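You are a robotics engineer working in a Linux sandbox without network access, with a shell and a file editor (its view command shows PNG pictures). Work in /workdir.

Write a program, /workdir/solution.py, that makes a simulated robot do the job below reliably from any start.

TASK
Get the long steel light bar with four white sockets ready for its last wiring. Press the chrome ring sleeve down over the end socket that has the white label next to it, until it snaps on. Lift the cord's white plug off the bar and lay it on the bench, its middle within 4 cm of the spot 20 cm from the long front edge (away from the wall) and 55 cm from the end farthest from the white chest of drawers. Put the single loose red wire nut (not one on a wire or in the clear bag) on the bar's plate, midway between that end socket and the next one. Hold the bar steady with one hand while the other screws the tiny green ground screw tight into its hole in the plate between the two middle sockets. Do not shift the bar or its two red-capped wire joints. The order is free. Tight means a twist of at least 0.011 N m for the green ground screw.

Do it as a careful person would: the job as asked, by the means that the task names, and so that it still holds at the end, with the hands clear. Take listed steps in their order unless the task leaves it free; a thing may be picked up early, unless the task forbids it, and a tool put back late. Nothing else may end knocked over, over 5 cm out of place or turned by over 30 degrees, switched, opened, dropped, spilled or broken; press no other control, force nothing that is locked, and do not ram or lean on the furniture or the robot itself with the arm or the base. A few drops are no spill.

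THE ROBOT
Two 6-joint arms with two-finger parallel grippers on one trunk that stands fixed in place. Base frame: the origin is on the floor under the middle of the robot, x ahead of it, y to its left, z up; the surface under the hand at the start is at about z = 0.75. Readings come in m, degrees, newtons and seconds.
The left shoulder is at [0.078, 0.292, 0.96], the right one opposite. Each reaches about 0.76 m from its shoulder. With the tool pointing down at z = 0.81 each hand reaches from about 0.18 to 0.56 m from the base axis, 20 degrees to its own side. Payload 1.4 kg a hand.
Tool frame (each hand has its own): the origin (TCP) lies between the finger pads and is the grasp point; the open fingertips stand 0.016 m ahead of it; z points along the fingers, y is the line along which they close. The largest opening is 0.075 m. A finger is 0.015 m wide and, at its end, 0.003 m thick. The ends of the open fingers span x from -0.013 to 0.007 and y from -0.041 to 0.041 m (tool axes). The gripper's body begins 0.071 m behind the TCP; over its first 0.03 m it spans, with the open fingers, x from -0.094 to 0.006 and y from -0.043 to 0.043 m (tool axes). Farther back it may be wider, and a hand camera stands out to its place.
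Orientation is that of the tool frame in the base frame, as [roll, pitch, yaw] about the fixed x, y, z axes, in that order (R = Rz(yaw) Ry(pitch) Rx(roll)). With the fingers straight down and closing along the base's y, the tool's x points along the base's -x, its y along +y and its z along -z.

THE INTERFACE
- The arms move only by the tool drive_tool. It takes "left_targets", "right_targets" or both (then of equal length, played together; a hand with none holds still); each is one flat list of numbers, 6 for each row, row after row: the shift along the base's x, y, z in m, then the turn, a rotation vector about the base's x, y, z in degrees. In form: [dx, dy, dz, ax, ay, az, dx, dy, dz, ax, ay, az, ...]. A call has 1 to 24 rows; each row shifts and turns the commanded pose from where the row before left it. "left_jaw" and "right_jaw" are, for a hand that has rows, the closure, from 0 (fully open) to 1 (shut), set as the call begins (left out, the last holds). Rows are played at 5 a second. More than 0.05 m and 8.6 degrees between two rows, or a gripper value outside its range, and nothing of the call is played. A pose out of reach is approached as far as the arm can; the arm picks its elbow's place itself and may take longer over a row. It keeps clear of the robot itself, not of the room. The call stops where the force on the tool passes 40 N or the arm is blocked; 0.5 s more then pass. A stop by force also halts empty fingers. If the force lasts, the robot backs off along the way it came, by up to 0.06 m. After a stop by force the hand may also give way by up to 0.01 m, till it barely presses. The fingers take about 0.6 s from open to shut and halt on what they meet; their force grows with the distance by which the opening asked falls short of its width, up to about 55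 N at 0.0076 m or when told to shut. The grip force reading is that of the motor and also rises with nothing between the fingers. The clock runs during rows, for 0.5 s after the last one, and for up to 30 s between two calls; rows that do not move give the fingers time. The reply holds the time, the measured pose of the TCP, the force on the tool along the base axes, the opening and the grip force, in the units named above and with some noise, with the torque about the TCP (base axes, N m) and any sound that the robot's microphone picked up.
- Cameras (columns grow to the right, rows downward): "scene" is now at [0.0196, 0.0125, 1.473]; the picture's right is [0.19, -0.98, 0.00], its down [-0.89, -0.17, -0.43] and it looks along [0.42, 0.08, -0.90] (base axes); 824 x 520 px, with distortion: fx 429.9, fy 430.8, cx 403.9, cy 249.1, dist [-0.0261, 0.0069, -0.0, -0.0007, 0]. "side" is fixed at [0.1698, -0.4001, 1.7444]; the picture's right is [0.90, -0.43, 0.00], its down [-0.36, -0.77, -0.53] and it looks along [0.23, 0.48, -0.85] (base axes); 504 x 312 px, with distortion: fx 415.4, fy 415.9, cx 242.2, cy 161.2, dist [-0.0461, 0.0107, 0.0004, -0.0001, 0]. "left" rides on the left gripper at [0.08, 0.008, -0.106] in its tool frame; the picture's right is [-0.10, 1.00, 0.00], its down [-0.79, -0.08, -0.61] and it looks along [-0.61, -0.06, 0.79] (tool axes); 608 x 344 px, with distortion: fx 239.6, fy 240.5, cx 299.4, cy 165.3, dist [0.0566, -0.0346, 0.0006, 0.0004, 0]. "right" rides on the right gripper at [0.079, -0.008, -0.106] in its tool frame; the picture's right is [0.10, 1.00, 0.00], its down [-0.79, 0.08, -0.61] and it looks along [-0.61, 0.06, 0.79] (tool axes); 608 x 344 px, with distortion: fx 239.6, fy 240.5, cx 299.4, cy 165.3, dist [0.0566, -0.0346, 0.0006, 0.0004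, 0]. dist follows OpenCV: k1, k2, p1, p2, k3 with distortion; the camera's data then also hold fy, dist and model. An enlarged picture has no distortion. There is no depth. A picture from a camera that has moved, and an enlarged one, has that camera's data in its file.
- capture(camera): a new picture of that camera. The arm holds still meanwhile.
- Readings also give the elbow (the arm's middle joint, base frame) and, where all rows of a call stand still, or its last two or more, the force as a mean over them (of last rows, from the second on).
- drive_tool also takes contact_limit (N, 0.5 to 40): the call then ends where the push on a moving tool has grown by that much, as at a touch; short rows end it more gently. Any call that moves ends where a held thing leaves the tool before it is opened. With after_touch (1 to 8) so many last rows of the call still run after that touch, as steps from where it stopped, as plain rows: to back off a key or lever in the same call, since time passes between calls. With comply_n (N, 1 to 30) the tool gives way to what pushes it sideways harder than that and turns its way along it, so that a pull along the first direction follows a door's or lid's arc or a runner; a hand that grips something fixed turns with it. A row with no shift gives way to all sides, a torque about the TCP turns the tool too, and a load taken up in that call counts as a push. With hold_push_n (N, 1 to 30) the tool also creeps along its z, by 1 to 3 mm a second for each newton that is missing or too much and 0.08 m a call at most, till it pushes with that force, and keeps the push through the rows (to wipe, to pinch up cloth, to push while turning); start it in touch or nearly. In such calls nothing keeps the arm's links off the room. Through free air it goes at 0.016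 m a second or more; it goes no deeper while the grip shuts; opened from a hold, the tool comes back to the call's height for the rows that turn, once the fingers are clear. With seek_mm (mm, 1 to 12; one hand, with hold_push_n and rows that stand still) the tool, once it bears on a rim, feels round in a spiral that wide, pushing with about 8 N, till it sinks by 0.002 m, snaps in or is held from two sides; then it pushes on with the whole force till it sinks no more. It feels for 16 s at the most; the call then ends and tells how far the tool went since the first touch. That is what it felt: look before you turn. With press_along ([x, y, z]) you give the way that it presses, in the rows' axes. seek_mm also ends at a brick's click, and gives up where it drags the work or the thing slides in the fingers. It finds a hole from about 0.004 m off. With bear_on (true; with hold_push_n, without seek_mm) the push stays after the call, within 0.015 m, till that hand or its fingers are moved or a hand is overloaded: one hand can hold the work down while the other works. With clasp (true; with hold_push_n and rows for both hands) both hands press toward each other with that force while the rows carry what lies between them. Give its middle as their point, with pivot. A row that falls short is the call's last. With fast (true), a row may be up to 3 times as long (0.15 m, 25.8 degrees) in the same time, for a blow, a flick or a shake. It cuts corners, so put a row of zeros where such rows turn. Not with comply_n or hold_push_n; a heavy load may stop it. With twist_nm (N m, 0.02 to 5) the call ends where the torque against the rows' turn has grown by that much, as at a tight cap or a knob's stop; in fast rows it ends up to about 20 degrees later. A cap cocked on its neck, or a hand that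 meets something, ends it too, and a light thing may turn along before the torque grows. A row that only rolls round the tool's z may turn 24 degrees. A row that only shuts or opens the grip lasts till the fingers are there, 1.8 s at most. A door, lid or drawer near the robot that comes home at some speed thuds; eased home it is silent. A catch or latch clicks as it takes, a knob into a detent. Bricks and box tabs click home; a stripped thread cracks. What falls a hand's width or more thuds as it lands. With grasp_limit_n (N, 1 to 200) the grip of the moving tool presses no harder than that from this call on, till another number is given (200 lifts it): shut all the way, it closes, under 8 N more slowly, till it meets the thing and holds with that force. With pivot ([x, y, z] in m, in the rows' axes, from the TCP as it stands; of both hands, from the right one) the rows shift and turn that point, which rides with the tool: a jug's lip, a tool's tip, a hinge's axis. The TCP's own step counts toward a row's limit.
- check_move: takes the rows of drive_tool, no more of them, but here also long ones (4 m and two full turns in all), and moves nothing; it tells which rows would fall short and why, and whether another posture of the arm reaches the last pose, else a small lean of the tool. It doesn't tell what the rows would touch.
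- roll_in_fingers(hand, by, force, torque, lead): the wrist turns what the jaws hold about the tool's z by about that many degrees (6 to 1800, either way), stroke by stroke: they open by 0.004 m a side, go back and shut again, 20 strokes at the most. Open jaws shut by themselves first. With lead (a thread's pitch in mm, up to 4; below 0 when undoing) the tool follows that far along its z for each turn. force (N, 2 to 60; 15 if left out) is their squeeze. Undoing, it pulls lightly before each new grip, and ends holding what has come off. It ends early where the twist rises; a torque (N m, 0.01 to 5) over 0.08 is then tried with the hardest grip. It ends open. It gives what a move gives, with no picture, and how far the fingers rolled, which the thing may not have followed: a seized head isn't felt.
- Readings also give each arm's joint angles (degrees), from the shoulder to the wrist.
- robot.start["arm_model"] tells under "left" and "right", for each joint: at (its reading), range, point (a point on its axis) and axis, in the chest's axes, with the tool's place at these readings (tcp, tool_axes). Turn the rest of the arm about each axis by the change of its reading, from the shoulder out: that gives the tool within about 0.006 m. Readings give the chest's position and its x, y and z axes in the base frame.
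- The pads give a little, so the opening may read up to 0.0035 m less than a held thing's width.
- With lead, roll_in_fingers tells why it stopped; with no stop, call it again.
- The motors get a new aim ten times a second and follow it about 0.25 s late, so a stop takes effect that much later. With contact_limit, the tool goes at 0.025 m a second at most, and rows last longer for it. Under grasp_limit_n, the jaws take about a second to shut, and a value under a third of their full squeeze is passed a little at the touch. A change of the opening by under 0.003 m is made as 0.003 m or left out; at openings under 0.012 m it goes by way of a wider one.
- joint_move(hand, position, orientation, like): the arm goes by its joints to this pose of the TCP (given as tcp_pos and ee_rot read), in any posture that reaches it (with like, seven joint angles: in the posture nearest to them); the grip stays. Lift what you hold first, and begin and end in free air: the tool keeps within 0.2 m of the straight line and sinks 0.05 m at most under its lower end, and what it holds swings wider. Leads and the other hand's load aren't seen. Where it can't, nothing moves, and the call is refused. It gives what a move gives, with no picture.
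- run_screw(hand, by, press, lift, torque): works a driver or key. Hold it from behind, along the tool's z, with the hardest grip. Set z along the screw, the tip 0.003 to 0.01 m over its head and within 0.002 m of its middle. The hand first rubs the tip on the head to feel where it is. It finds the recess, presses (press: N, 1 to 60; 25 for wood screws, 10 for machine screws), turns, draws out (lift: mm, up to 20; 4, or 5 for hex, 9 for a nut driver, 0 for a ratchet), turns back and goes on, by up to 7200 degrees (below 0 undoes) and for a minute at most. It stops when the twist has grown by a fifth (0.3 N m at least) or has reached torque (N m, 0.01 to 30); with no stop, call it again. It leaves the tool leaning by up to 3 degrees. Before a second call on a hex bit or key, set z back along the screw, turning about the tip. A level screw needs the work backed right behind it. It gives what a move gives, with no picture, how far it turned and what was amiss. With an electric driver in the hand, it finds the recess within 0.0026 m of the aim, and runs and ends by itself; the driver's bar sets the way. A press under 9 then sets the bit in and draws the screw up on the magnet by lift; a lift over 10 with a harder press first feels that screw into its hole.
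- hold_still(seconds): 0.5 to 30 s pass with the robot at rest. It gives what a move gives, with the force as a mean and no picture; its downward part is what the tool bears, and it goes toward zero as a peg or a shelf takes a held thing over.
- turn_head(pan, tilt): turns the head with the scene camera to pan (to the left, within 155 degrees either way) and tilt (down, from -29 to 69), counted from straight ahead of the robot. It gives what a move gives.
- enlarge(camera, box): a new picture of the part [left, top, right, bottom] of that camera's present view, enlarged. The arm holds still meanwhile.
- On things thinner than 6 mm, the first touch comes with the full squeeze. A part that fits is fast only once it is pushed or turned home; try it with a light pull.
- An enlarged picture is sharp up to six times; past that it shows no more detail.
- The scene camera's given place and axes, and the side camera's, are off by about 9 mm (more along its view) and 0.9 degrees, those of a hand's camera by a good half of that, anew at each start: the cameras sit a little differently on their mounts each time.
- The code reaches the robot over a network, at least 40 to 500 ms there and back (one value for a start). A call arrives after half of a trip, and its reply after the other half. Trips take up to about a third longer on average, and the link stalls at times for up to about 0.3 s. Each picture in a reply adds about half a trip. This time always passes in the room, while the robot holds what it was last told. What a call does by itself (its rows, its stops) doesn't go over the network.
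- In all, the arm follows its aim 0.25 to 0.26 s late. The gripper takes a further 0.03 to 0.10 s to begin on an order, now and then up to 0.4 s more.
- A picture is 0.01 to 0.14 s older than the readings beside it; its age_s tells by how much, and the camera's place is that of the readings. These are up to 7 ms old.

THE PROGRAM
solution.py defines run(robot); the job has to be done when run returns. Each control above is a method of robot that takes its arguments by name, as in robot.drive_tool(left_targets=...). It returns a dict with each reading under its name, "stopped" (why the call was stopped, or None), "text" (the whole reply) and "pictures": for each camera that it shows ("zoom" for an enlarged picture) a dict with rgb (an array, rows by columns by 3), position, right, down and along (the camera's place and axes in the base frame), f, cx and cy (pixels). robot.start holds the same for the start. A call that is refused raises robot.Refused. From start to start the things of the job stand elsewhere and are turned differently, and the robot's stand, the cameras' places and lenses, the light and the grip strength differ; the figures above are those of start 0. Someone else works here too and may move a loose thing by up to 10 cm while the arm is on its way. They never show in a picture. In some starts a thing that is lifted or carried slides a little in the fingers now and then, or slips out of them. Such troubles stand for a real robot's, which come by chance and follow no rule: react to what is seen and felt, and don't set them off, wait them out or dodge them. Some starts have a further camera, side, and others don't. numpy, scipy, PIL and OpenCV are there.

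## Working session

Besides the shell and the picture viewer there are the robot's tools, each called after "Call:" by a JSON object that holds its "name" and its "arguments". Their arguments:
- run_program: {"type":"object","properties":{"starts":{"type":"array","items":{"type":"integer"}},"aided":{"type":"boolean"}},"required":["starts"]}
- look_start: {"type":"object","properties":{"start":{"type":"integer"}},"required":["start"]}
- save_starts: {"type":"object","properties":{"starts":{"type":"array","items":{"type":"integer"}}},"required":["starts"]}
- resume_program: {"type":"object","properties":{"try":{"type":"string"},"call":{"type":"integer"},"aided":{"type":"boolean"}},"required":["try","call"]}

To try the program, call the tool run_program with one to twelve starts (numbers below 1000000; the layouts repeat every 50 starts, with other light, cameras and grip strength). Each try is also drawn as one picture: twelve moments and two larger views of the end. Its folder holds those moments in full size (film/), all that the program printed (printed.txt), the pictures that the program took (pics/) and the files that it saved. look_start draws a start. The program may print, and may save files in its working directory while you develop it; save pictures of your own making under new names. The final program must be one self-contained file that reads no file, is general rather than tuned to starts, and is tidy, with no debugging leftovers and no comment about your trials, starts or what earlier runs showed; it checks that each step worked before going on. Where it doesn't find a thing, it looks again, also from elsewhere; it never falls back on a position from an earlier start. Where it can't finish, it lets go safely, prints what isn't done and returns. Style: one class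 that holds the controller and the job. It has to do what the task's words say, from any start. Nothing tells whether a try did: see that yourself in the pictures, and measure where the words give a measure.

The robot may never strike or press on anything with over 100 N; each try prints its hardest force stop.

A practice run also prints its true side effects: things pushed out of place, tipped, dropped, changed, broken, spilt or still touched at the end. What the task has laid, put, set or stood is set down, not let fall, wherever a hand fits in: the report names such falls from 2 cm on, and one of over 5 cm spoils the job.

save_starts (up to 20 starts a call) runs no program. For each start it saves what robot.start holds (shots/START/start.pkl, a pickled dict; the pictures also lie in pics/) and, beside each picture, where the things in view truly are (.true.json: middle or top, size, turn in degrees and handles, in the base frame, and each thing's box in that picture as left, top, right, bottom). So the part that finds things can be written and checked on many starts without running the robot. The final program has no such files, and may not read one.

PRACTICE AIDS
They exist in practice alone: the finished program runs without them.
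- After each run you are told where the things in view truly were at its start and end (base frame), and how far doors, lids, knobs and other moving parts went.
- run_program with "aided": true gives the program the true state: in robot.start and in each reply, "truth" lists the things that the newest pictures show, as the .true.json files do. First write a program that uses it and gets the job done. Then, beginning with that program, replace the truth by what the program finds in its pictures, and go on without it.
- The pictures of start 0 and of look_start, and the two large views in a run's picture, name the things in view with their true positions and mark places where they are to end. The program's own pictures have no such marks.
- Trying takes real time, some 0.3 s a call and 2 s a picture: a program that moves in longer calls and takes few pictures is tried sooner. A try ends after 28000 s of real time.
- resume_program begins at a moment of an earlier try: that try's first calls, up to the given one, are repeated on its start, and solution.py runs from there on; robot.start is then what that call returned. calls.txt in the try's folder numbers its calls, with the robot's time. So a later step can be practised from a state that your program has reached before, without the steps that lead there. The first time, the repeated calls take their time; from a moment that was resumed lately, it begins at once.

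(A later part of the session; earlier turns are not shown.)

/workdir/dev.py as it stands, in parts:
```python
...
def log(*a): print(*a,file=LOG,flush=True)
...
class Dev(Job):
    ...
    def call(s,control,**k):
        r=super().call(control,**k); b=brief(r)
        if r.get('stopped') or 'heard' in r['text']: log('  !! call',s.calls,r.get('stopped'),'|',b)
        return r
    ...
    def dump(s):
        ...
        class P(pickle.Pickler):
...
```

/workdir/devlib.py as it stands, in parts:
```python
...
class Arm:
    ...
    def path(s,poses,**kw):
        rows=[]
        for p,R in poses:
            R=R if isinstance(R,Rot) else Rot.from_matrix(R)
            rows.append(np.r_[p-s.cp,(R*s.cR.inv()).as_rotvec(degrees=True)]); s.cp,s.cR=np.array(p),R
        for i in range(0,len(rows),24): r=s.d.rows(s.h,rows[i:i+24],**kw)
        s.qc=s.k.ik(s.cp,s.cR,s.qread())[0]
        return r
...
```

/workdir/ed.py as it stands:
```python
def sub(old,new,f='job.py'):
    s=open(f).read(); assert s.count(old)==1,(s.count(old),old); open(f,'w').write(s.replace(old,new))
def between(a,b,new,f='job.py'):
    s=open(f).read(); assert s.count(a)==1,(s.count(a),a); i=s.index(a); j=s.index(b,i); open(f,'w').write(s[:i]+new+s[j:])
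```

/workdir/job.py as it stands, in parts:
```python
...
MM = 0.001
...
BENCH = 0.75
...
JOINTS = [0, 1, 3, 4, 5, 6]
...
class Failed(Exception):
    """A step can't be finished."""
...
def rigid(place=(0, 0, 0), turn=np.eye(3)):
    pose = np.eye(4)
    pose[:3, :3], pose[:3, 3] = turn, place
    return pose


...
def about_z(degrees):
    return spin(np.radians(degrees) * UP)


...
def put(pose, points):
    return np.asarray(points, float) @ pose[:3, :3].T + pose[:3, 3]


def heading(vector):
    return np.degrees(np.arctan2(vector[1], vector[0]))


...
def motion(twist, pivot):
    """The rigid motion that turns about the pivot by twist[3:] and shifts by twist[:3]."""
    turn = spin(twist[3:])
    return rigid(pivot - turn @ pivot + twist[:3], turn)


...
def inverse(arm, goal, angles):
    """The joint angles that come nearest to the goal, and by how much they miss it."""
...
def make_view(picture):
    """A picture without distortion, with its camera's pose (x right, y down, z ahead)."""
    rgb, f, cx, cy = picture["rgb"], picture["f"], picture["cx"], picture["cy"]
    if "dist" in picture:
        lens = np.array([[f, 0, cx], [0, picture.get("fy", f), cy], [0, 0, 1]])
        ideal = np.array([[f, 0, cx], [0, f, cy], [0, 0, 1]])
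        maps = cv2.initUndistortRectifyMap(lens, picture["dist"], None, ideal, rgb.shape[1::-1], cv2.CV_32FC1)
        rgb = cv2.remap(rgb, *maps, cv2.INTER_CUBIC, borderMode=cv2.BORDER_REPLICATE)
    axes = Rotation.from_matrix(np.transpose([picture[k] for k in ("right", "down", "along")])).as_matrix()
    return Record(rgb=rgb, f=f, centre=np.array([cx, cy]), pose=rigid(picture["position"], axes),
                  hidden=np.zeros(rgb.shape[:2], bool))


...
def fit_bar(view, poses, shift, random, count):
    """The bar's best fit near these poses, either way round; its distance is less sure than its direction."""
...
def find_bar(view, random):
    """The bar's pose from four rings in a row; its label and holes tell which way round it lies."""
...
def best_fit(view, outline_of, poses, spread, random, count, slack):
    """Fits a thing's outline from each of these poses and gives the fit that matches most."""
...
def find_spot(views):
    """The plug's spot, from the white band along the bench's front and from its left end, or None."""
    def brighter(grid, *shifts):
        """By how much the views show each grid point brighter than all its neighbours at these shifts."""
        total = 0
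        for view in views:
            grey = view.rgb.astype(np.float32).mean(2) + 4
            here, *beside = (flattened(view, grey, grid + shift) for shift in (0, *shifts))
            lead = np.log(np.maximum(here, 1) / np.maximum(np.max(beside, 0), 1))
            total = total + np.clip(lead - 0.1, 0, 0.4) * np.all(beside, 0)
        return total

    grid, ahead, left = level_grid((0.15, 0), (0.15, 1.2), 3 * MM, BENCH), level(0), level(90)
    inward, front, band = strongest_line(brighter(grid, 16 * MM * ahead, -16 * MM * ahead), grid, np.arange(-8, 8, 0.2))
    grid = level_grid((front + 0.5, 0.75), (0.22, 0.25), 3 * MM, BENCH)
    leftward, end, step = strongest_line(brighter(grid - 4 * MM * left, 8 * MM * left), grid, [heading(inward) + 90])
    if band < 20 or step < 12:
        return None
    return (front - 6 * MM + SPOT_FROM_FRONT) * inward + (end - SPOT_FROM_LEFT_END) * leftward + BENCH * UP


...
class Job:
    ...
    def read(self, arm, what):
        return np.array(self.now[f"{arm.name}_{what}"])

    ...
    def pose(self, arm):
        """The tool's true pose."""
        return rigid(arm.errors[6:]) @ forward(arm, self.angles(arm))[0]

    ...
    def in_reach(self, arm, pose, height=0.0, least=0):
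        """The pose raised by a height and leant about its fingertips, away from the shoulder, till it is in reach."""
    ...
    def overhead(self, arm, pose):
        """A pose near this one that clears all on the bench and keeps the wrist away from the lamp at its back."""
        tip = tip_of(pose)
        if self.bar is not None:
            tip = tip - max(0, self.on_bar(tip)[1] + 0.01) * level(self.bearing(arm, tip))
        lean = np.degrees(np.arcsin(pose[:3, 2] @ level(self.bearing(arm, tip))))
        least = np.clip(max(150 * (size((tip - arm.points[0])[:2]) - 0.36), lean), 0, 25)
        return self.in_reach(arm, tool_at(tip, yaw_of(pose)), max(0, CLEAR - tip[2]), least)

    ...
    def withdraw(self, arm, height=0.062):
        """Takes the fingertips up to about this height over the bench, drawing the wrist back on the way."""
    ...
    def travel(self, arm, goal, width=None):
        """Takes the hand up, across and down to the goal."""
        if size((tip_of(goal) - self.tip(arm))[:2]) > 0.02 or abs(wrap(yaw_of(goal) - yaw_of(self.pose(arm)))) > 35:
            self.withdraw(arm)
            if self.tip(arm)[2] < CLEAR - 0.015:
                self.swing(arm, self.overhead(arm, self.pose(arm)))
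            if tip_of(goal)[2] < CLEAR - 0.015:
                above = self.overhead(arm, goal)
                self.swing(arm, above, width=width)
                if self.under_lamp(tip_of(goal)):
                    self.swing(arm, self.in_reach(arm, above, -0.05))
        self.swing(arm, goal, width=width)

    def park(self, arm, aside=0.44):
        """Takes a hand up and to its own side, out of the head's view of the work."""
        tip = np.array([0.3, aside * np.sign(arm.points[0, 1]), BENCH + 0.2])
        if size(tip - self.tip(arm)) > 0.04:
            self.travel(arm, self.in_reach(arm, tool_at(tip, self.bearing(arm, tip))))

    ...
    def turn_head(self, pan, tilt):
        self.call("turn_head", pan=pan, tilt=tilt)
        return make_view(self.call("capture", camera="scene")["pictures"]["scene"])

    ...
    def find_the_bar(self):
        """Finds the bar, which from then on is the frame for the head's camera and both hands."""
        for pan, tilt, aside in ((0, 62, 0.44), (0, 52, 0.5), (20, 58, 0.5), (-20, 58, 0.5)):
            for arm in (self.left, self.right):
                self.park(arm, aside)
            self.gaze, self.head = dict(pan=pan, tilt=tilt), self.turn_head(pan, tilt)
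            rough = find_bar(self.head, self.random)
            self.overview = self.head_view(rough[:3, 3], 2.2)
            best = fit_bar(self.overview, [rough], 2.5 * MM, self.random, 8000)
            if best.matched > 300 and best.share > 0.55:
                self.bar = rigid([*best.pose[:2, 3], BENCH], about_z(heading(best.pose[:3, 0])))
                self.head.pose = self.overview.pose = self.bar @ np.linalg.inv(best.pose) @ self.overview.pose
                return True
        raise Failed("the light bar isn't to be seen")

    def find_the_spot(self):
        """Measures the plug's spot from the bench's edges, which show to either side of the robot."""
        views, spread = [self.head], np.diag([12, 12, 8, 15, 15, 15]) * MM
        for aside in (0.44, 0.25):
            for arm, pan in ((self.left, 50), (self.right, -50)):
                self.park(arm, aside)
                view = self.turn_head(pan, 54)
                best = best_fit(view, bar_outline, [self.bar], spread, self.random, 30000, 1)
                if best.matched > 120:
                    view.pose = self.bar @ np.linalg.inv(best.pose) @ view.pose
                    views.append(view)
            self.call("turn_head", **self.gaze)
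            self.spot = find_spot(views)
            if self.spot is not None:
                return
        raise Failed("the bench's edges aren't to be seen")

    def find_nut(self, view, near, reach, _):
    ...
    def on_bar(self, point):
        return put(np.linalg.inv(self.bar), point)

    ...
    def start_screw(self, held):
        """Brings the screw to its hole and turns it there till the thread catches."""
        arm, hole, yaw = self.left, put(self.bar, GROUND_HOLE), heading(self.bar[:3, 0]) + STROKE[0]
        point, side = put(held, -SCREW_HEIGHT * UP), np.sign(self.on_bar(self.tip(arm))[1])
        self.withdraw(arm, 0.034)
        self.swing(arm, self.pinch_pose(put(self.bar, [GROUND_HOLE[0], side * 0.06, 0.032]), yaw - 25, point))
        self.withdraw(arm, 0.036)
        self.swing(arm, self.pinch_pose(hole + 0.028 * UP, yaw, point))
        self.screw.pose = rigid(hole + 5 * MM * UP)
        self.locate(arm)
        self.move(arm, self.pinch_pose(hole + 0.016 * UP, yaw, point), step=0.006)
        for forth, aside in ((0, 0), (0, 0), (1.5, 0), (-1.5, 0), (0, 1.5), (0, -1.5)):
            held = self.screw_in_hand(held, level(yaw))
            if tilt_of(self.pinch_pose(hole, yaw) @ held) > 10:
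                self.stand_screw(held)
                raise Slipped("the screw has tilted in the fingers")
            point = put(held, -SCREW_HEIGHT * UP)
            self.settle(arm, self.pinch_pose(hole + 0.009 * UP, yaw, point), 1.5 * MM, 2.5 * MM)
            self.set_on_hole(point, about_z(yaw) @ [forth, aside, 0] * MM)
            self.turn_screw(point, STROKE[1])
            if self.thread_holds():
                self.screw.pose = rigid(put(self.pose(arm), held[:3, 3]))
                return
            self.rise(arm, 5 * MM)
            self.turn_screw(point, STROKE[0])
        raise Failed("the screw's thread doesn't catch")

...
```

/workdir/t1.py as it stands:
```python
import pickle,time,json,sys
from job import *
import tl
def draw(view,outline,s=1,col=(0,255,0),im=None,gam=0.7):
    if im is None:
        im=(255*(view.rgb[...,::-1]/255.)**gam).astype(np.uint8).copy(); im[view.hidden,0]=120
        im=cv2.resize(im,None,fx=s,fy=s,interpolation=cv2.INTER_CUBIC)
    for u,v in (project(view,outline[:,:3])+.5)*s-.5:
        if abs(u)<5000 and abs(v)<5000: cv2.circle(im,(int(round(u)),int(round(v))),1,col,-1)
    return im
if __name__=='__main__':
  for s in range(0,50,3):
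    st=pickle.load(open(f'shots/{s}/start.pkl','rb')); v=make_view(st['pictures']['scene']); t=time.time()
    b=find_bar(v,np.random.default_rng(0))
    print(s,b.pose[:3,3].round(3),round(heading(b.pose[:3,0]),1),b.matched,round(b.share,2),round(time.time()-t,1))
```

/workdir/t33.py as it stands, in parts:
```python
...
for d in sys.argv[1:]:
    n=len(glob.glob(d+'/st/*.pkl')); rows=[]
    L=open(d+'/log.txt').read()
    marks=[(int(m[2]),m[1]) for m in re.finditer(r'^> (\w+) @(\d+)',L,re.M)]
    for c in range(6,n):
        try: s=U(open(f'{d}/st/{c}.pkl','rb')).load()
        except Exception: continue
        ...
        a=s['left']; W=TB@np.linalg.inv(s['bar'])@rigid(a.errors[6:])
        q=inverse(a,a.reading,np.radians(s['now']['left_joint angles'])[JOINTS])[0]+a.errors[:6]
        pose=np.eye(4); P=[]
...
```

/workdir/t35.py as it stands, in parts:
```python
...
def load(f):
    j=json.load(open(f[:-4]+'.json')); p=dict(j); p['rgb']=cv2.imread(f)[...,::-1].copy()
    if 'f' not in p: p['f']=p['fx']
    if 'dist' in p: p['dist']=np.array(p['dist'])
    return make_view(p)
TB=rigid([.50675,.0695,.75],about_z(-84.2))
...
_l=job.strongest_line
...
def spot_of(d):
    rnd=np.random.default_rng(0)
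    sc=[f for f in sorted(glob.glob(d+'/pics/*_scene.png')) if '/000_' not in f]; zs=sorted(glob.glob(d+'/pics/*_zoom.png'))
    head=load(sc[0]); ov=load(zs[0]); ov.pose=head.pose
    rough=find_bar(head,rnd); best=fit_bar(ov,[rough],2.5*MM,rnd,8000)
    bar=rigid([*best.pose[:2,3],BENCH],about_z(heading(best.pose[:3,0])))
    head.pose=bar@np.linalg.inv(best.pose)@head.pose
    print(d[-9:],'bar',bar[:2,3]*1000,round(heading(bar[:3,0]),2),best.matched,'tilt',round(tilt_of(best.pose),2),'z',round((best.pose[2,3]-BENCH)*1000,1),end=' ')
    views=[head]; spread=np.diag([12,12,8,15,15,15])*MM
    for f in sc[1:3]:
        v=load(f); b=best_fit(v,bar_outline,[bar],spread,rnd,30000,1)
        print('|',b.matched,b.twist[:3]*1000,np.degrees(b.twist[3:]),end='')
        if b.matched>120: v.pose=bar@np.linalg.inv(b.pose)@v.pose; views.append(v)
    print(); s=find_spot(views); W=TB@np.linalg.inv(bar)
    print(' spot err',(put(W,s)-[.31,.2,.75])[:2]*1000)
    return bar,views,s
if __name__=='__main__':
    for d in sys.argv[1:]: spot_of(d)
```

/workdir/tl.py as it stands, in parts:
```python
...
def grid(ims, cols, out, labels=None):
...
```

```bash
cd /workdir && cat > t36.py <<'E'
import sys
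from t35 import *
rows=[]
for d in sys.argv[1:]:
    sc=[f for f in sorted(glob.glob(d+'/pics/*_scene.png')) if '/000_' not in f][:3]
    rows.append(np.hstack([cv2.resize(np.uint8(255*(cv2.imread(f)/255)**.7),(620,391),interpolation=cv2.INTER_AREA) for f in (sc[1],sc[0],sc[2])]))
cv2.imwrite('v.png',np.vstack(rows))
E
python3 t36.py runs/073_start4306 runs/073_start4723
```

```text
(no output)
```

View /workdir/v.png

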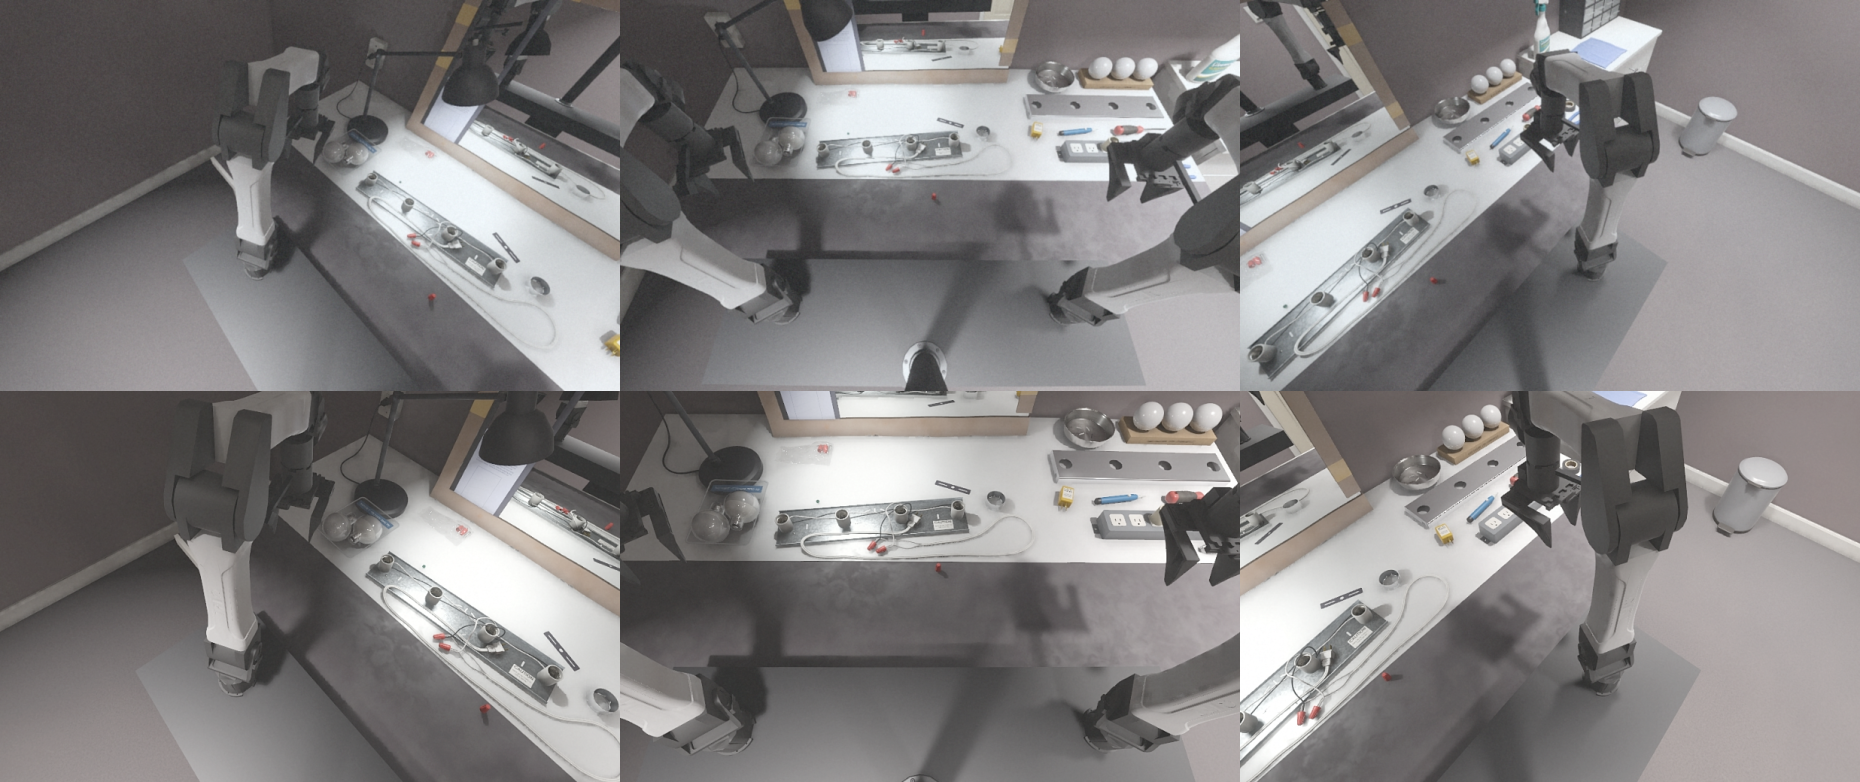

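```bash
cd /workdir && cat > t37.py <<'E'
import sys,os
from t35 import *
job.strongest_line=_l
def views_of(d):
    c=f'/tmp/views_{os.path.basename(d)}.pkl'
    import pickle
    if os.path.exists(c): return pickle.load(open(c,'rb'))
    rnd=np.random.default_rng(0)
    sc=[f for f in sorted(glob.glob(d+'/pics/*_scene.png')) if '/000_' not in f]; zs=sorted(glob.glob(d+'/pics/*_zoom.png'))
    head=load(sc[0]); ov=load(zs[0]); ov.pose=head.pose
    rough=find_bar(head,rnd); best=fit_bar(ov,[rough],2.5*MM,rnd,8000)
    bar=rigid([*best.pose[:2,3],BENCH],about_z(heading(best.pose[:3,0])))
    head.pose=bar@np.linalg.inv(best.pose)@head.pose
    views=[head]; spread=np.diag([12,12,8,15,15,15])*MM
    for f in sc[1:5]:
        v=load(f); b=best_fit(v,bar_outline,[bar],spread,rnd,30000,1); v.matched=b.matched
        v.pose=bar@np.linalg.inv(b.pose)@v.pose; views.append(v)
    pickle.dump((bar,views),open(c,'wb')); return bar,views
if __name__=='__main__':
  for d in sys.argv[1:]:
    bar,views=views_of(d); W=TB@np.linalg.inv(bar)
    out=[]
    for vs in ([views[:3]]+([views] if len(views)>3 else [])):
        rec=[]
        def l3(score,grid,h):
            r=_l(score,grid,h); near=abs(grid@r[0]-r[1])<3*MM
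            rec.append((round(heading(W[:3,:3]@r[0]),1),round(r[2]),round((score*near)[grid[...,1]>0].sum()/2),round((score*near)[grid[...,1]<0].sum()/2))); return r
        job.strongest_line=l3
        s=find_spot(vs); out.append((rec[0],rec[1][1],None if s is None else (put(W,s)-[.31,.2,.75])[:2]*1000))
    print(d[-4:],(bar[:2,3]*100).round(),[v.matched for v in views[1:]],*out)
E
python3 t37.py runs/073_* runs/065_*
```

```text
Traceback (most recent call last):
  File "/workdir/t37.py", line 3, in <module>
    job.strongest_line=_l
                       ^^
NameError: name '_l' is not defined
```

```bash
cd /workdir && sed -i 's/^from t35 import \*/from t35 import *\nfrom t35 import _l/' t37.py && python3 t37.py runs/073_* runs/065_*
```

```text
3802 [51.  0.] [300, 343] ((-0.4, 69, 20, 49), 58, array([-2.6,  1.7]))
3903 [51.  9.] [285, 254] ((-0.5, 88, 26, 61), 41, array([-2.5,  2.3]))
4004 [56.  6.] [288, 329] ((-0.3, 52, 15, 38), 45, array([-3.4,  1.2]))
4143 [51.  3.] [306, 297] ((-0.4, 76, 19, 56), 57, array([-1.4,  1.8]))
4249 [50.  2.] [295, 310] ((-0.5, 74, 20, 55), 56, array([0.2, 3.3]))
4306 [56. 12.] [270, 296] ((-3.7, 24, 17, 7), 31, array([-31.3,  24.6]))
4411 [49. 11.] [300, 254] ((-0.5, 82, 36, 48), 33, array([0.3, 3. ]))
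4517 [50.  2.] [282, 294] ((-0.5, 82, 19, 64), 50, array([-0.9,  1.6]))
4644 [51.  3.] [286, 334] ((-0.5, 78, 20, 60), 54, array([-0.,  2.]))
4723 [56. 13.] [333, 237, 269, 224] ((-3.2, 13, 7, 6), 27, None) ((0.2, 52, 16, 36), 40, array([-7.3,  1.1]))
4829 [52.  7.] [311, 275] ((-0.3, 93, 30, 66), 40, array([-2.6,  1.7]))
4938 [51.  3.] [313, 359] ((-0.2, 95, 25, 71), 53, array([-1.7, -1.6]))
2606 [56. 13.] [313, 280] ((-0.3, 42, 8, 32), 48, array([-3. ,  0.7]))
2708 [55. 12.] [265, 269] ((-0.6, 36, 8, 30), 33, array([-2.9,  0.3]))
2823 [55. 12.] [292, 301] ((-0.2, 50, 15, 37), 50, array([-6.7,  3.5]))
2934 [54. 12.] [310, 241] ((-0.4, 31, 9, 22), 49, array([ 0. , -0.4]))
3045 [55. 12.] [295, 350] ((-0.2, 37, 5, 31), 49, array([-2.5,  2. ]))
3146 [55.  7.] [280, 282] ((-0.5, 40, 5, 36), 41, array([-4.,  2.]))
3244 [50.  3.] [360, 339] ((-0.2, 82, 19, 63), 62, array([-1.8,  1.5]))
3347 [50.  6.] [297, 287] ((-0.4, 87, 28, 61), 35, array([-3.7,  1.8]))
3448 [51. 12.] [334, 284] ((-0.1, 77, 35, 43), 36, array([-3.3, -0.4]))
3549 [49.  1.] [325, 365] ((-0.2, 95, 25, 71), 53, array([-0.8, -0.6]))
3600 [51.  7.] [345, 324] ((-0.3, 90, 25, 64), 43, array([-0.2,  1.8]))
3701 [50.  8.] [389, 306] ((-0.1, 75, 27, 50), 39, array([-3.8,  2.9]))
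```

```bash
cd /workdir && python3 - <<'E'
import cv2,glob,numpy as np
d='runs/073_start4723'
sc=[f for f in sorted(glob.glob(d+'/pics/*_scene.png')) if '/000_' not in f][3:5]
cv2.imwrite('v.png',np.hstack([cv2.resize(np.uint8(255*(cv2.imread(f)/255)**.7),(700,442),interpolation=cv2.INTER_AREA) for f in sc]))
E
```

```text
(no output)
```

View /workdir/v.png

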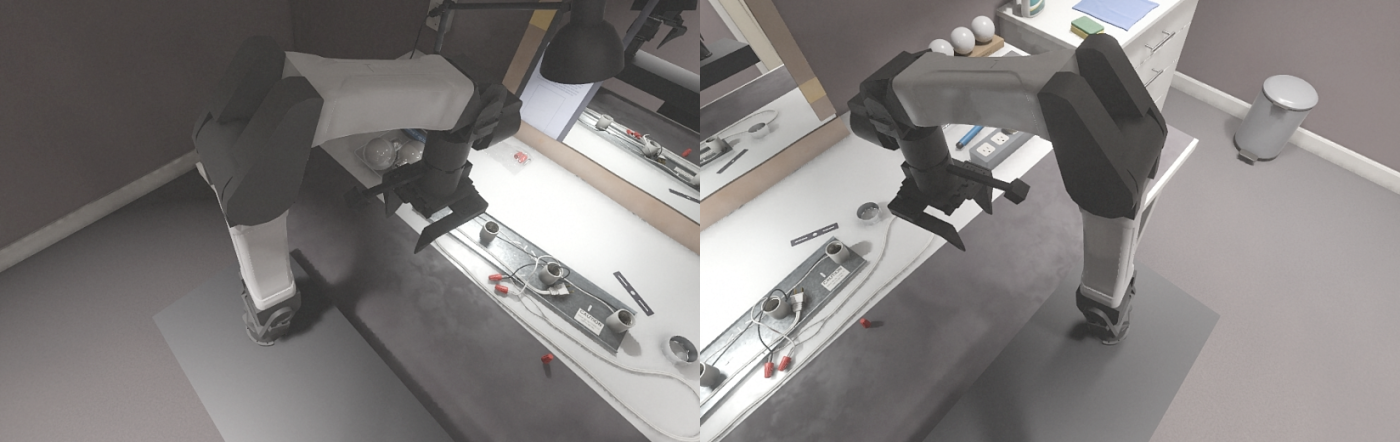

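```bash
cd /workdir && python3 - <<'E'
from ed import *
sub('''    def park(self, arm, aside=0.44):''','''    def park(self, arm, ahead=0.3, aside=0.44):''')
sub('''np.array([0.3, aside * np.sign''','''np.array([ahead, aside * np.sign''')
sub('''                self.park(arm, aside)
            self.gaze''','''                self.park(arm, aside=aside)
            self.gaze''')
sub('''        for aside in (0.44, 0.25):
            for arm, pan in ((self.left, 50), (self.right, -50)):
                self.park(arm, aside)
                view = self.turn_head(pan, 54)
                best = best_fit(view, bar_outline, [self.bar], spread, self.random, 30000, 1)
                if best.matched > 120:
                    view.pose = self.bar @ np.linalg.inv(best.pose) @ view.pose
                    views.append(view)
            self.call("turn_head", **self.gaze)
            self.spot = find_spot(views)
            if self.spot is not None:
                return
        raise Failed("the bench's edges aren't to be seen")
''','''        for arm, pan in ((self.left, 50), (self.right, -50)):
            for ahead in (0.3, 0.46):  # Bent, the arm hides the bench's front; stretched, its end.
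                self.park(arm, ahead)
                view = self.turn_head(pan, 54)
                best = best_fit(view, bar_outline, [self.bar], spread, self.random, 30000, 1)
                if best.matched > 120:
                    view.pose = self.bar @ np.linalg.inv(best.pose) @ view.pose
                    views.append(view)
        self.call("turn_head", **self.gaze)
        self.spot = find_spot(views)
        if self.spot is None:
            raise Failed("the bench's edges aren't to be seen")
''')
sub('if band < 20 or step < 12','if band < 45 or step < 12')
E
cat > solution.py <<'E'
import sys; sys.path.insert(0,'/workdir')
from dev import *
def run(robot):
    j=Dev(robot); j.find_the_bar(); j.find_the_spot()
E
```

```text
(no output)
```

Call:
{"name": "run_program", "arguments": {"starts": [4306,4723,3244], "aided": true}}

```text
start 4306: the program ran to its end; ended at 37 s after 15 calls; force stops 0; side effects: none; picture: runs/074_start4306/film.png
truly, at the start (base frame, m): fourth lampholder middle [0.579, -0.097, 0.767], turned to 0.0 degrees (shut -2.0, open 2.0); extension cord plug middle [0.556, 0.012, 0.76], turned -121.0 degrees; bench top top [0.51, -0.06, 0.75], turned -90.0 degrees; spare wire nut middle [0.375, -0.027, 0.762], turned 57.0 degrees; light bar last gap top [0.564, -0.026, 0.752], turned -84.0 degrees; vanity light bar middle [0.557, 0.119, 0.76], turned -84.0 degrees; wire nut middle [0.478, 0.118, 0.757], turned -127.0 degrees; wire nut middle [0.468, 0.094, 0.757], turned -152.0 degrees; second lampholder middle [0.549, 0.192, 0.767], turned to 0.0 degrees (shut -2.0, open 2.0); neutral cord tail middle [0.481, 0.035, 0.753]; live cord tail middle [0.497, 0.051, 0.753]; white lead middle [0.544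, 0.066, 0.78]; black lead middle [0.551, 0.062, 0.784]; first lampholder middle [0.535, 0.336, 0.767], turned to 0.0 degrees (shut -2.0, open 2.0); split cord end middle [0.488, -0.012, 0.752], turned -90.0 degrees; extension cord middle [0.492, -0.012, 0.754]
truly, at the end (base frame, m): fourth lampholder middle [0.579, -0.097, 0.767], turned to 0.0 degrees (shut -2.0, open 2.0); extension cord plug middle [0.556, 0.012, 0.76], turned -121.0 degrees; bench top top [0.51, -0.06, 0.75], turned -90.0 degrees; spare wire nut middle [0.375, -0.027, 0.762], turned 57.0 degrees; light bar last gap top [0.564, -0.026, 0.752], turned -84.0 degrees; vanity light bar middle [0.557, 0.119, 0.76], turned -84.0 degrees; blister pack lid middle [0.559, 0.471, 0.812], turned -2.0 degrees; globe bulb middle [0.559, 0.441, 0.791], turned 88.0 degrees; globe bulb middle [0.523, 0.501, 0.791], turned -92.0 degrees; bulb blister pack middle [0.559, 0.471, 0.771], turned -2.0 degrees; plug-in lampholder middle [0.54, -0.595, 0.803], turned -90.0 degrees; first lampholder middle [0.535, 0.336, 0.767], turned to 0.0 degrees (shut -2.0, open 2.0); battery cap middle [0.624, -0.477, 0.759], turned 99.0 degrees; reset button middle [0.53, -0.634, 0.792], slid to -0.0 (shut 0.0, open 0.003); outlet tester middle [0.628, -0.391, 0.763], turned -107.0 degrees; test button middle [0.55, -0.634, 0.792], slid to -0.0 (shut 0.0, open 0.003)
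truly, parts that move: fourth lampholder turns from -2 (shut) to 2 (open) degrees: 0 at the start, 0 to 0 on the way, 0 at the end; second lampholder turns from -2 (shut) to 2 (open) degrees: 0 at the start, 0 to 0 on the way, 0 at the end; first lampholder turns from -2 (shut) to 2 (open) degrees: 0 at the start, 0 to 0 on the way, 0 at the end; reset button slides from 0 (shut) to 3 (open) mm: -0 at the start, -0 to -0 on the way, -0 at the end; power block switch turns from -12 (shut) to 12 (open) degrees: -12 at the start, -12 to -12 on the way, -12 at the end; desk lamp arm turns from 0 (shut) to 40 (open) degrees: -0 at the start, -0 to -0 on the way, -0 at the end; desk lamp swivel turns from -60 (shut) to 60 (open) degrees: 0 at the start, 0 to 0 on the way, 0 at the end; desk lamp shade turns from 0 (shut) to 30 (open) degrees: -0 at the start, -0 to -0 on the way, -0 at the end

start 4723: the program ran to its end; ended at 35 s after 15 calls; force stops 0; side effects: none; picture: runs/074_start4723/film.png
truly, at the start (base frame, m): fourth lampholder middle [0.579, -0.097, 0.767], turned to 0.0 degrees (shut -2.0, open 2.0); extension cord plug middle [0.556, 0.012, 0.76], turned -121.0 degrees; bench top top [0.51, -0.06, 0.75], turned -90.0 degrees; spare wire nut middle [0.418, -0.044, 0.762], turned 67.0 degrees; light bar last gap top [0.564, -0.026, 0.752], turned -84.0 degrees; vanity light bar middle [0.557, 0.119, 0.76], turned -84.0 degrees; wire nut middle [0.478, 0.118, 0.757], turned -127.0 degrees; wire nut middle [0.468, 0.094, 0.757], turned -152.0 degrees; neutral cord tail middle [0.481, 0.035, 0.753]; live cord tail middle [0.497, 0.051, 0.753]; second lampholder middle [0.549, 0.192, 0.767], turned to 0.0 degrees (shut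 -2.0, open 2.0); white lead middle [0.544, 0.066, 0.78]; black lead middle [0.551, 0.062, 0.784]; split cord end middle [0.488, -0.012, 0.752], turned -90.0 degrees; extension cord middle [0.492, -0.012, 0.754]; third lampholder middle [0.564, 0.047, 0.767], turned to 0.0 degrees (shut -2.0, open 2.0)
truly, at the end (base frame, m): fourth lampholder middle [0.579, -0.097, 0.767], turned to 0.0 degrees (shut -2.0, open 2.0); extension cord plug middle [0.556, 0.012, 0.76], turned -121.0 degrees; bench top top [0.51, -0.06, 0.75], turned -90.0 degrees; spare wire nut middle [0.418, -0.044, 0.762], turned 67.0 degrees; light bar last gap top [0.564, -0.026, 0.752], turned -84.0 degrees; vanity light bar middle [0.557, 0.119, 0.76], turned -84.0 degrees; blister pack lid middle [0.559, 0.471, 0.812], turned -2.0 degrees; globe bulb middle [0.559, 0.441, 0.791], turned 88.0 degrees; globe bulb middle [0.523, 0.501, 0.791], turned -92.0 degrees; bulb blister pack middle [0.559, 0.471, 0.771], turned -2.0 degrees; plug-in lampholder middle [0.54, -0.595, 0.803], turned -90.0 degrees; first lampholder middle [0.535, 0.336, 0.767], turned to 0.0 degrees (shut -2.0, open 2.0); battery cap middle [0.624, -0.477, 0.759], turned 99.0 degrees; outlet tester middle [0.628, -0.391, 0.763], turned -107.0 degrees; reset button middle [0.53, -0.634, 0.792], slid to -0.0 (shut 0.0, open 0.003); test button middle [0.55, -0.634, 0.792], slid to -0.0 (shut 0.0, open 0.003)
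truly, parts that move: fourth lampholder turns from -2 (shut) to 2 (open) degrees: 0 at the start, 0 to 0 on the way, 0 at the end; second lampholder turns from -2 (shut) to 2 (open) degrees: 0 at the start, 0 to 0 on the way, 0 at the end; third lampholder turns from -2 (shut) to 2 (open) degrees: 0 at the start, 0 to 0 on the way, 0 at the end; first lampholder turns from -2 (shut) to 2 (open) degrees: 0 at the start, 0 to 0 on the way, 0 at the end; power block switch turns from -12 (shut) to 12 (open) degrees: -12 at the start, -12 to -12 on the way, -12 at the end; desk lamp arm turns from 0 (shut) to 40 (open) degrees: -0 at the start, -0 to -0 on the way, -0 at the end; desk lamp swivel turns from -60 (shut) to 60 (open) degrees: 0 at the start, 0 to 0 on the way, 0 at the end; desk lamp shade turns from 0 (shut) to 30 (open) degrees: -0 at the start, -0 to -0 on the way, -0 at the end

start 3244: the program ran to its end; ended at 38 s after 16 calls; force stops 0; side effects: none; picture: runs/074_start3244/film.png
truly, at the start (base frame, m): fourth lampholder middle [0.529, -0.197, 0.767], turned to 0.0 degrees (shut -2.0, open 2.0); extension cord plug middle [0.506, -0.088, 0.76], turned -121.0 degrees; bench top top [0.46, -0.16, 0.75], turned -90.0 degrees; spare wire nut middle [0.35, -0.142, 0.762], turned 99.0 degrees; light bar last gap top [0.514, -0.126, 0.752], turned -84.0 degrees; vanity light bar middle [0.507, 0.019, 0.76], turned -84.0 degrees; wire nut middle [0.418, -0.006, 0.757], turned -152.0 degrees; wire nut middle [0.428, 0.018, 0.757], turned -127.0 degrees; white wire splice middle [0.423, -0.015, 0.757], turned -152.0 degrees; split cord end middle [0.438, -0.112, 0.752], turned -90.0 degrees; extension cord middle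 [0.442, -0.112, 0.754]; neutral cord tail middle [0.431, -0.065, 0.753]; live cord tail middle [0.447, -0.049, 0.753]; second lampholder middle [0.499, 0.092, 0.767], turned to 0.0 degrees (shut -2.0, open 2.0); white lead middle [0.494, -0.034, 0.78]; black lead middle [0.501, -0.038, 0.784]
truly, at the end (base frame, m): fourth lampholder middle [0.529, -0.197, 0.767], turned to 0.0 degrees (shut -2.0, open 2.0); extension cord plug middle [0.506, -0.088, 0.76], turned -121.0 degrees; bench top top [0.46, -0.16, 0.75], turned -90.0 degrees; spare wire nut middle [0.35, -0.142, 0.762], turned 99.0 degrees; light bar last gap top [0.514, -0.126, 0.752], turned -84.0 degrees; vanity light bar middle [0.507, 0.019, 0.76], turned -84.0 degrees; globe bulb middle [0.473, 0.401, 0.791], turned -92.0 degrees; blister pack lid middle [0.509, 0.371, 0.812], turned -2.0 degrees; globe bulb middle [0.509, 0.341, 0.791], turned 88.0 degrees; bulb blister pack middle [0.509, 0.371, 0.771], turned -2.0 degrees; desk lamp swivel middle [0.676, 0.452, 1.062], turned to 0.0 degrees (shut -60.0, open 60.0); outlet tester middle [0.578, -0.491, 0.763], turned -107.0 degrees; chrome socket sleeve middle [0.57, -0.3, 0.761], turned -90.0 degrees; desk lamp arm middle [0.655, 0.324, 1.119], turned to -0.0 degrees (shut 0.0, open 40.0); battery cap middle [0.574, -0.577, 0.759], turned 99.0 degrees; first lampholder middle [0.484, 0.236, 0.767], turned to 0.0 degrees (shut -2.0, open 2.0)
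truly, parts that move: fourth lampholder turns from -2 (shut) to 2 (open) degrees: 0 at the start, 0 to 0 on the way, 0 at the end; second lampholder turns from -2 (shut) to 2 (open) degrees: 0 at the start, 0 to 0 on the way, 0 at the end; first lampholder turns from -2 (shut) to 2 (open) degrees: 0 at the start, 0 to 0 on the way, 0 at the end; desk lamp arm turns from 0 (shut) to 40 (open) degrees: -0 at the start, -0 to -0 on the way, -0 at the end; desk lamp swivel turns from -60 (shut) to 60 (open) degrees: 0 at the start, 0 to 0 on the way, 0 at the end
```

```bash
cd /workdir && sed -i 's/\[views\[:3\]\]+(\[views\] if len(views)>3 else \[\])/[views[:1]+views[1::2],views[:1]+views[2::2],views]/' t37.py && python3 t37.py runs/074_*; python3 - <<'E'
import cv2,glob,numpy as np
d='runs/074_start4306'
sc=[f for f in sorted(glob.glob(d+'/pics/*_scene.png')) if '/000_' not in f][2:5:2]
cv2.imwrite('v.png',np.hstack([cv2.resize(np.uint8(255*(cv2.imread(f)/255)**.7),(700,442),interpolation=cv2.INTER_AREA) for f in sc]))
E
```

```text
3244 [50.  3.] [351, 357, 328, 322] ((-0.2, 82, 19, 63), 61, array([-1.8,  1.4])) ((-0.2, 99, 30, 70), 41, array([-1.8,  1.4])) ((-0.2, 180, 48, 132), 64, array([-1.8,  1.4]))
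4306 [56. 12.] [266, 267, 298, 294] ((-3.8, 24, 17, 7), 31, None) ((-0.4, 83, 37, 48), 32, array([-4.3,  0.3])) ((-0.4, 104, 54, 51), 52, array([-4.3,  0.3]))
4723 [56. 13.] [344, 352, 211, 224] ((-3.2, 13, 7, 7), 30, None) ((-0.0, 84, 36, 50), 27, array([-2.2, -0.1])) ((-0.0, 92, 43, 51), 45, array([-2.2,  2.9]))
```

View /workdir/v.png

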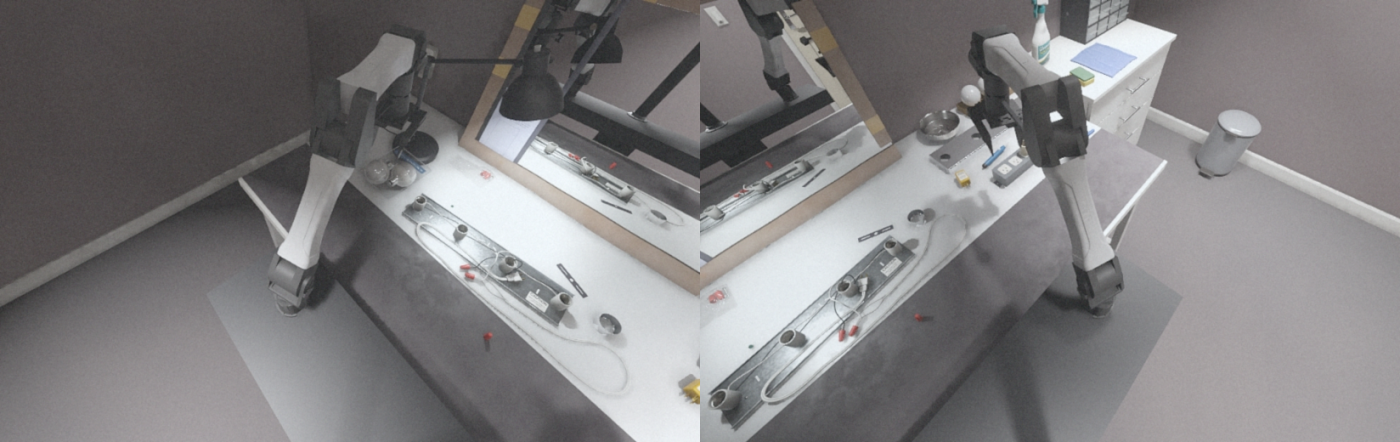

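```bash
cd /workdir && cat > t38.py <<'E'
import sys,re
from dev import *
class U(pickle.Unpickler):
    def persistent_load(self,f): return None
TB=rigid([.50675,.0695,.75],about_z(-84.2)); shade=np.array([.635,.195,1.107])
def chain(a,W,q):
    pose=np.eye(4); P=[]
    for p,ax,an in zip(a.points,a.axes,q-a.zero):
        P.append(put(W@pose,p)); pose=pose@motion(np.r_[0,0,0,an*ax],p)
    pts=np.vstack([np.linspace(P[k],P[k+1],12) for k in (2,3,4)]); dist=np.linalg.norm(pts-shade,axis=1)
    return dist.min(),(pts[dist.argmin()]-shade)*1000
if __name__=='__main__':
  for d in sys.argv[1:]:
    n=len(glob.glob(d+'/st/*.pkl')); rows=[]; q0=None
    L=open(d+'/log.txt').read()
    marks=[(int(m[2]),m[1]) for m in re.finditer(r'^> (calibrate|draw_through|carry_plug|hold_bar|approach_screw|pick_screw|start_screw|tighten_screw|press_sleeve|find_the_spot) @(\d+)',L,re.M)]
    for c in range(6,n):
        try: s=U(open(f'{d}/st/{c}.pkl','rb')).load()
        except Exception: continue
        if s['bar'] is None: continue
        a=s['left']; W=TB@np.linalg.inv(s['bar'])@rigid(a.errors[6:])
        q=inverse(a,a.reading,np.radians(s['now']['left_joint angles'])[JOINTS])[0]
        if q0 is None: q0=q
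        k=int(abs(q-q0).max()/.04)+1
        r=min((chain(a,W,q0+(q-q0)*(i+1)/k+a.errors[:6]) for i in range(k)),key=lambda r:r[0]); q0=q
        rows.append((r[0],c,[m for k,m in marks if k<c][-1],r[1]))
    best={}
    for r in sorted(rows,key=lambda r:r[0]): best.setdefault(r[2],r)
    print(d[-4:],(s['bar'][:2,3]*100).round(),*[f'{r[2][:8]}@{r[1]} {round(r[0]*1000)} {r[3].round().astype(int)};' for r in list(best.values())[:4]])
E
python3 t38.py runs/065_start{3244,3549,3600,3448,2606,3146}
```

```text
3244 [50.  3.] carry_pl@46 119 [-117    0  -19]; approach@110 120 [-77  30 -87]; press_sl@417 121 [-116   11  -34]; start_sc@161 126 [-85 -11 -93];
3549 [49.  1.] carry_pl@52 115 [-112   17  -14]; press_sl@455 121 [-115   10  -37]; approach@108 127 [-85  31 -90]; start_sc@182 130 [-88 -15 -96];
3600 [51.  7.] approach@114 117 [-74  27 -86]; carry_pl@46 122 [-121   -7  -19]; start_sc@168 129 [-84 -10 -97]; press_sl@427 135 [-130    9  -34];
3448 [51. 12.] approach@118 116 [-75  26 -84]; start_sc@201 128 [-80  -9 -99]; carry_pl@47 130 [-127  -16  -18]; press_sl@446 146 [-142   -1  -32];
2606 [56. 13.] approach@120 120 [-87  22 -80]; start_sc@183 132 [ -85  -11 -100]; pick_scr@166 147 [ -89   41 -110]; calibrat@14 150 [-142  -25  -41];
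3146 [55.  7.] approach@125 118 [-79  28 -83]; start_sc@209 132 [ -84  -10 -102]; press_sl@450 143 [-139   -5  -35]; calibrat@11 146 [-142    3  -32];
```

```bash
cd /workdir && python3 - <<'E'
from ed import *
sub('max(0, self.on_bar(tip)[1] + 0.01)','max(0, self.on_bar(tip)[1] + 0.04)')
sub('self.in_reach(arm, above, -0.05)','self.in_reach(arm, above, -0.045)')
sub('self.withdraw(arm, 0.034)','self.withdraw(arm, 0.028)')
E
cat > t39.py <<'E'
import sys,glob,json,cv2,numpy as np
tiles=[]
for d in sorted(glob.glob(f'runs/{int(sys.argv[1]):03d}_start*')):
    fs=[]
    for f in sorted(glob.glob(d+'/pics/*_zoom.json')):
        j=json.load(open(f))
        if j['position'][2]<1.2 and j['f']>1500: fs.append(f)
    # the strokes: close-ups in an unbroken row at the end
    allp=[f for f in sorted(glob.glob(d+'/pics/*.json')) if 'true' not in f]; k=allp.index(fs[-1]); n=0
    while allp[k-n] in fs: n+=1
    im=cv2.imread(fs[-1][:-5]+'.png'); h,w=im.shape[:2]; im=cv2.resize(im[:,w//2-h*2//3:w//2+h*2//3],(300,225),interpolation=cv2.INTER_AREA)
    cv2.putText(im,f'{d[-4:]} strokes {n-1}',(4,16),0,.55,(0,255,255),2); tiles.append(im)
while len(tiles)%4: tiles.append(0*tiles[0])
cv2.imwrite('v.png',np.vstack([np.hstack(tiles[i:i+4]) for i in range(0,len(tiles),4)]))
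E
python3 t39.py 73
```

```text
(no output)
```

View /workdir/v.png

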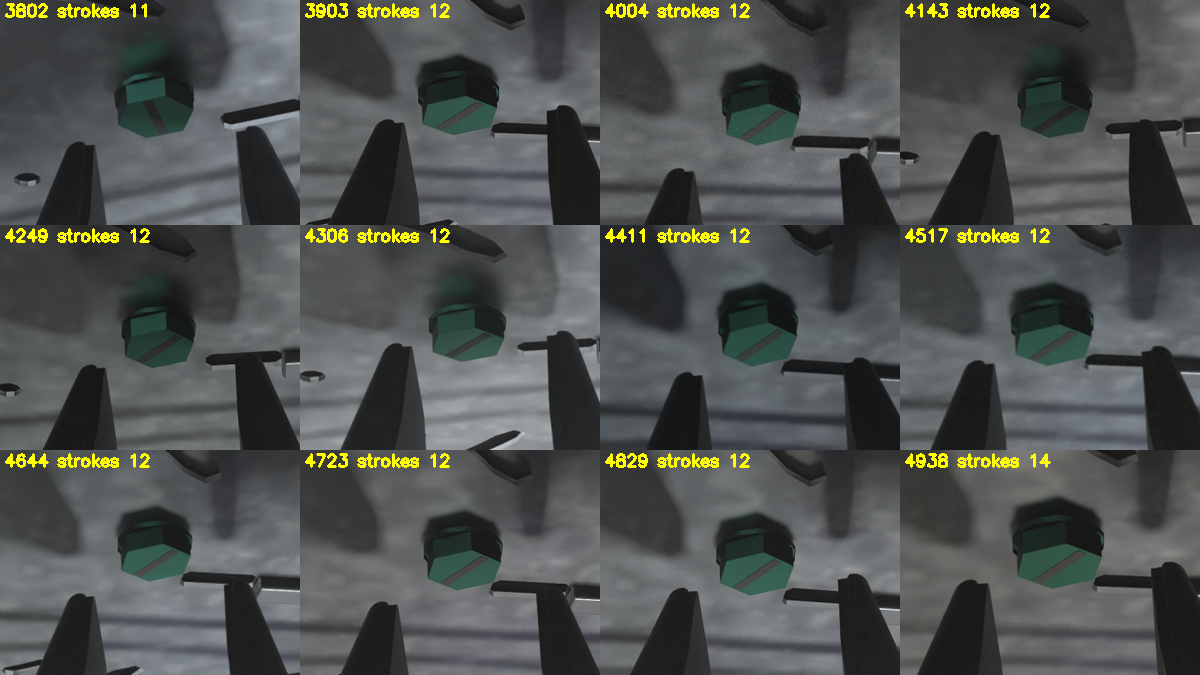

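```bash
cd /workdir && cat > t40.py <<'E'
import sys,glob,json,cv2,numpy as np
rows=[]
for d in sys.argv[1:]:
    fs=[f for f in sorted(glob.glob(d+'/pics/*_zoom.json')) if (j:=json.load(open(f)))['position'][2]<1.2 and j['f']>1500]
    tiles=[]
    for f in fs[-16:]:
        im=cv2.imread(f[:-5]+'.png'); h,w=im.shape[:2]; g=im[...,1].astype(int)-im[...,2]
        y,x=np.median(np.argwhere(g>max(8,np.percentile(g,99.5)*.5)),0).astype(int); r=h//4
        im=cv2.resize(cv2.getRectSubPix(im,(2*r,2*r),(float(x),float(y))),(150,150),interpolation=cv2.INTER_AREA)
        im=np.uint8(255*(im/255)**.7); cv2.putText(im,f.split('/')[-1][:3],(4,14),0,.5,(0,255,255),1); tiles.append(im)
    rows+= [np.hstack(tiles[:8]),np.hstack(tiles[8:])]
cv2.imwrite('v.png',np.vstack(rows))
E
python3 t40.py runs/073_start3802 runs/073_start4143
```

```text
(no output)
```

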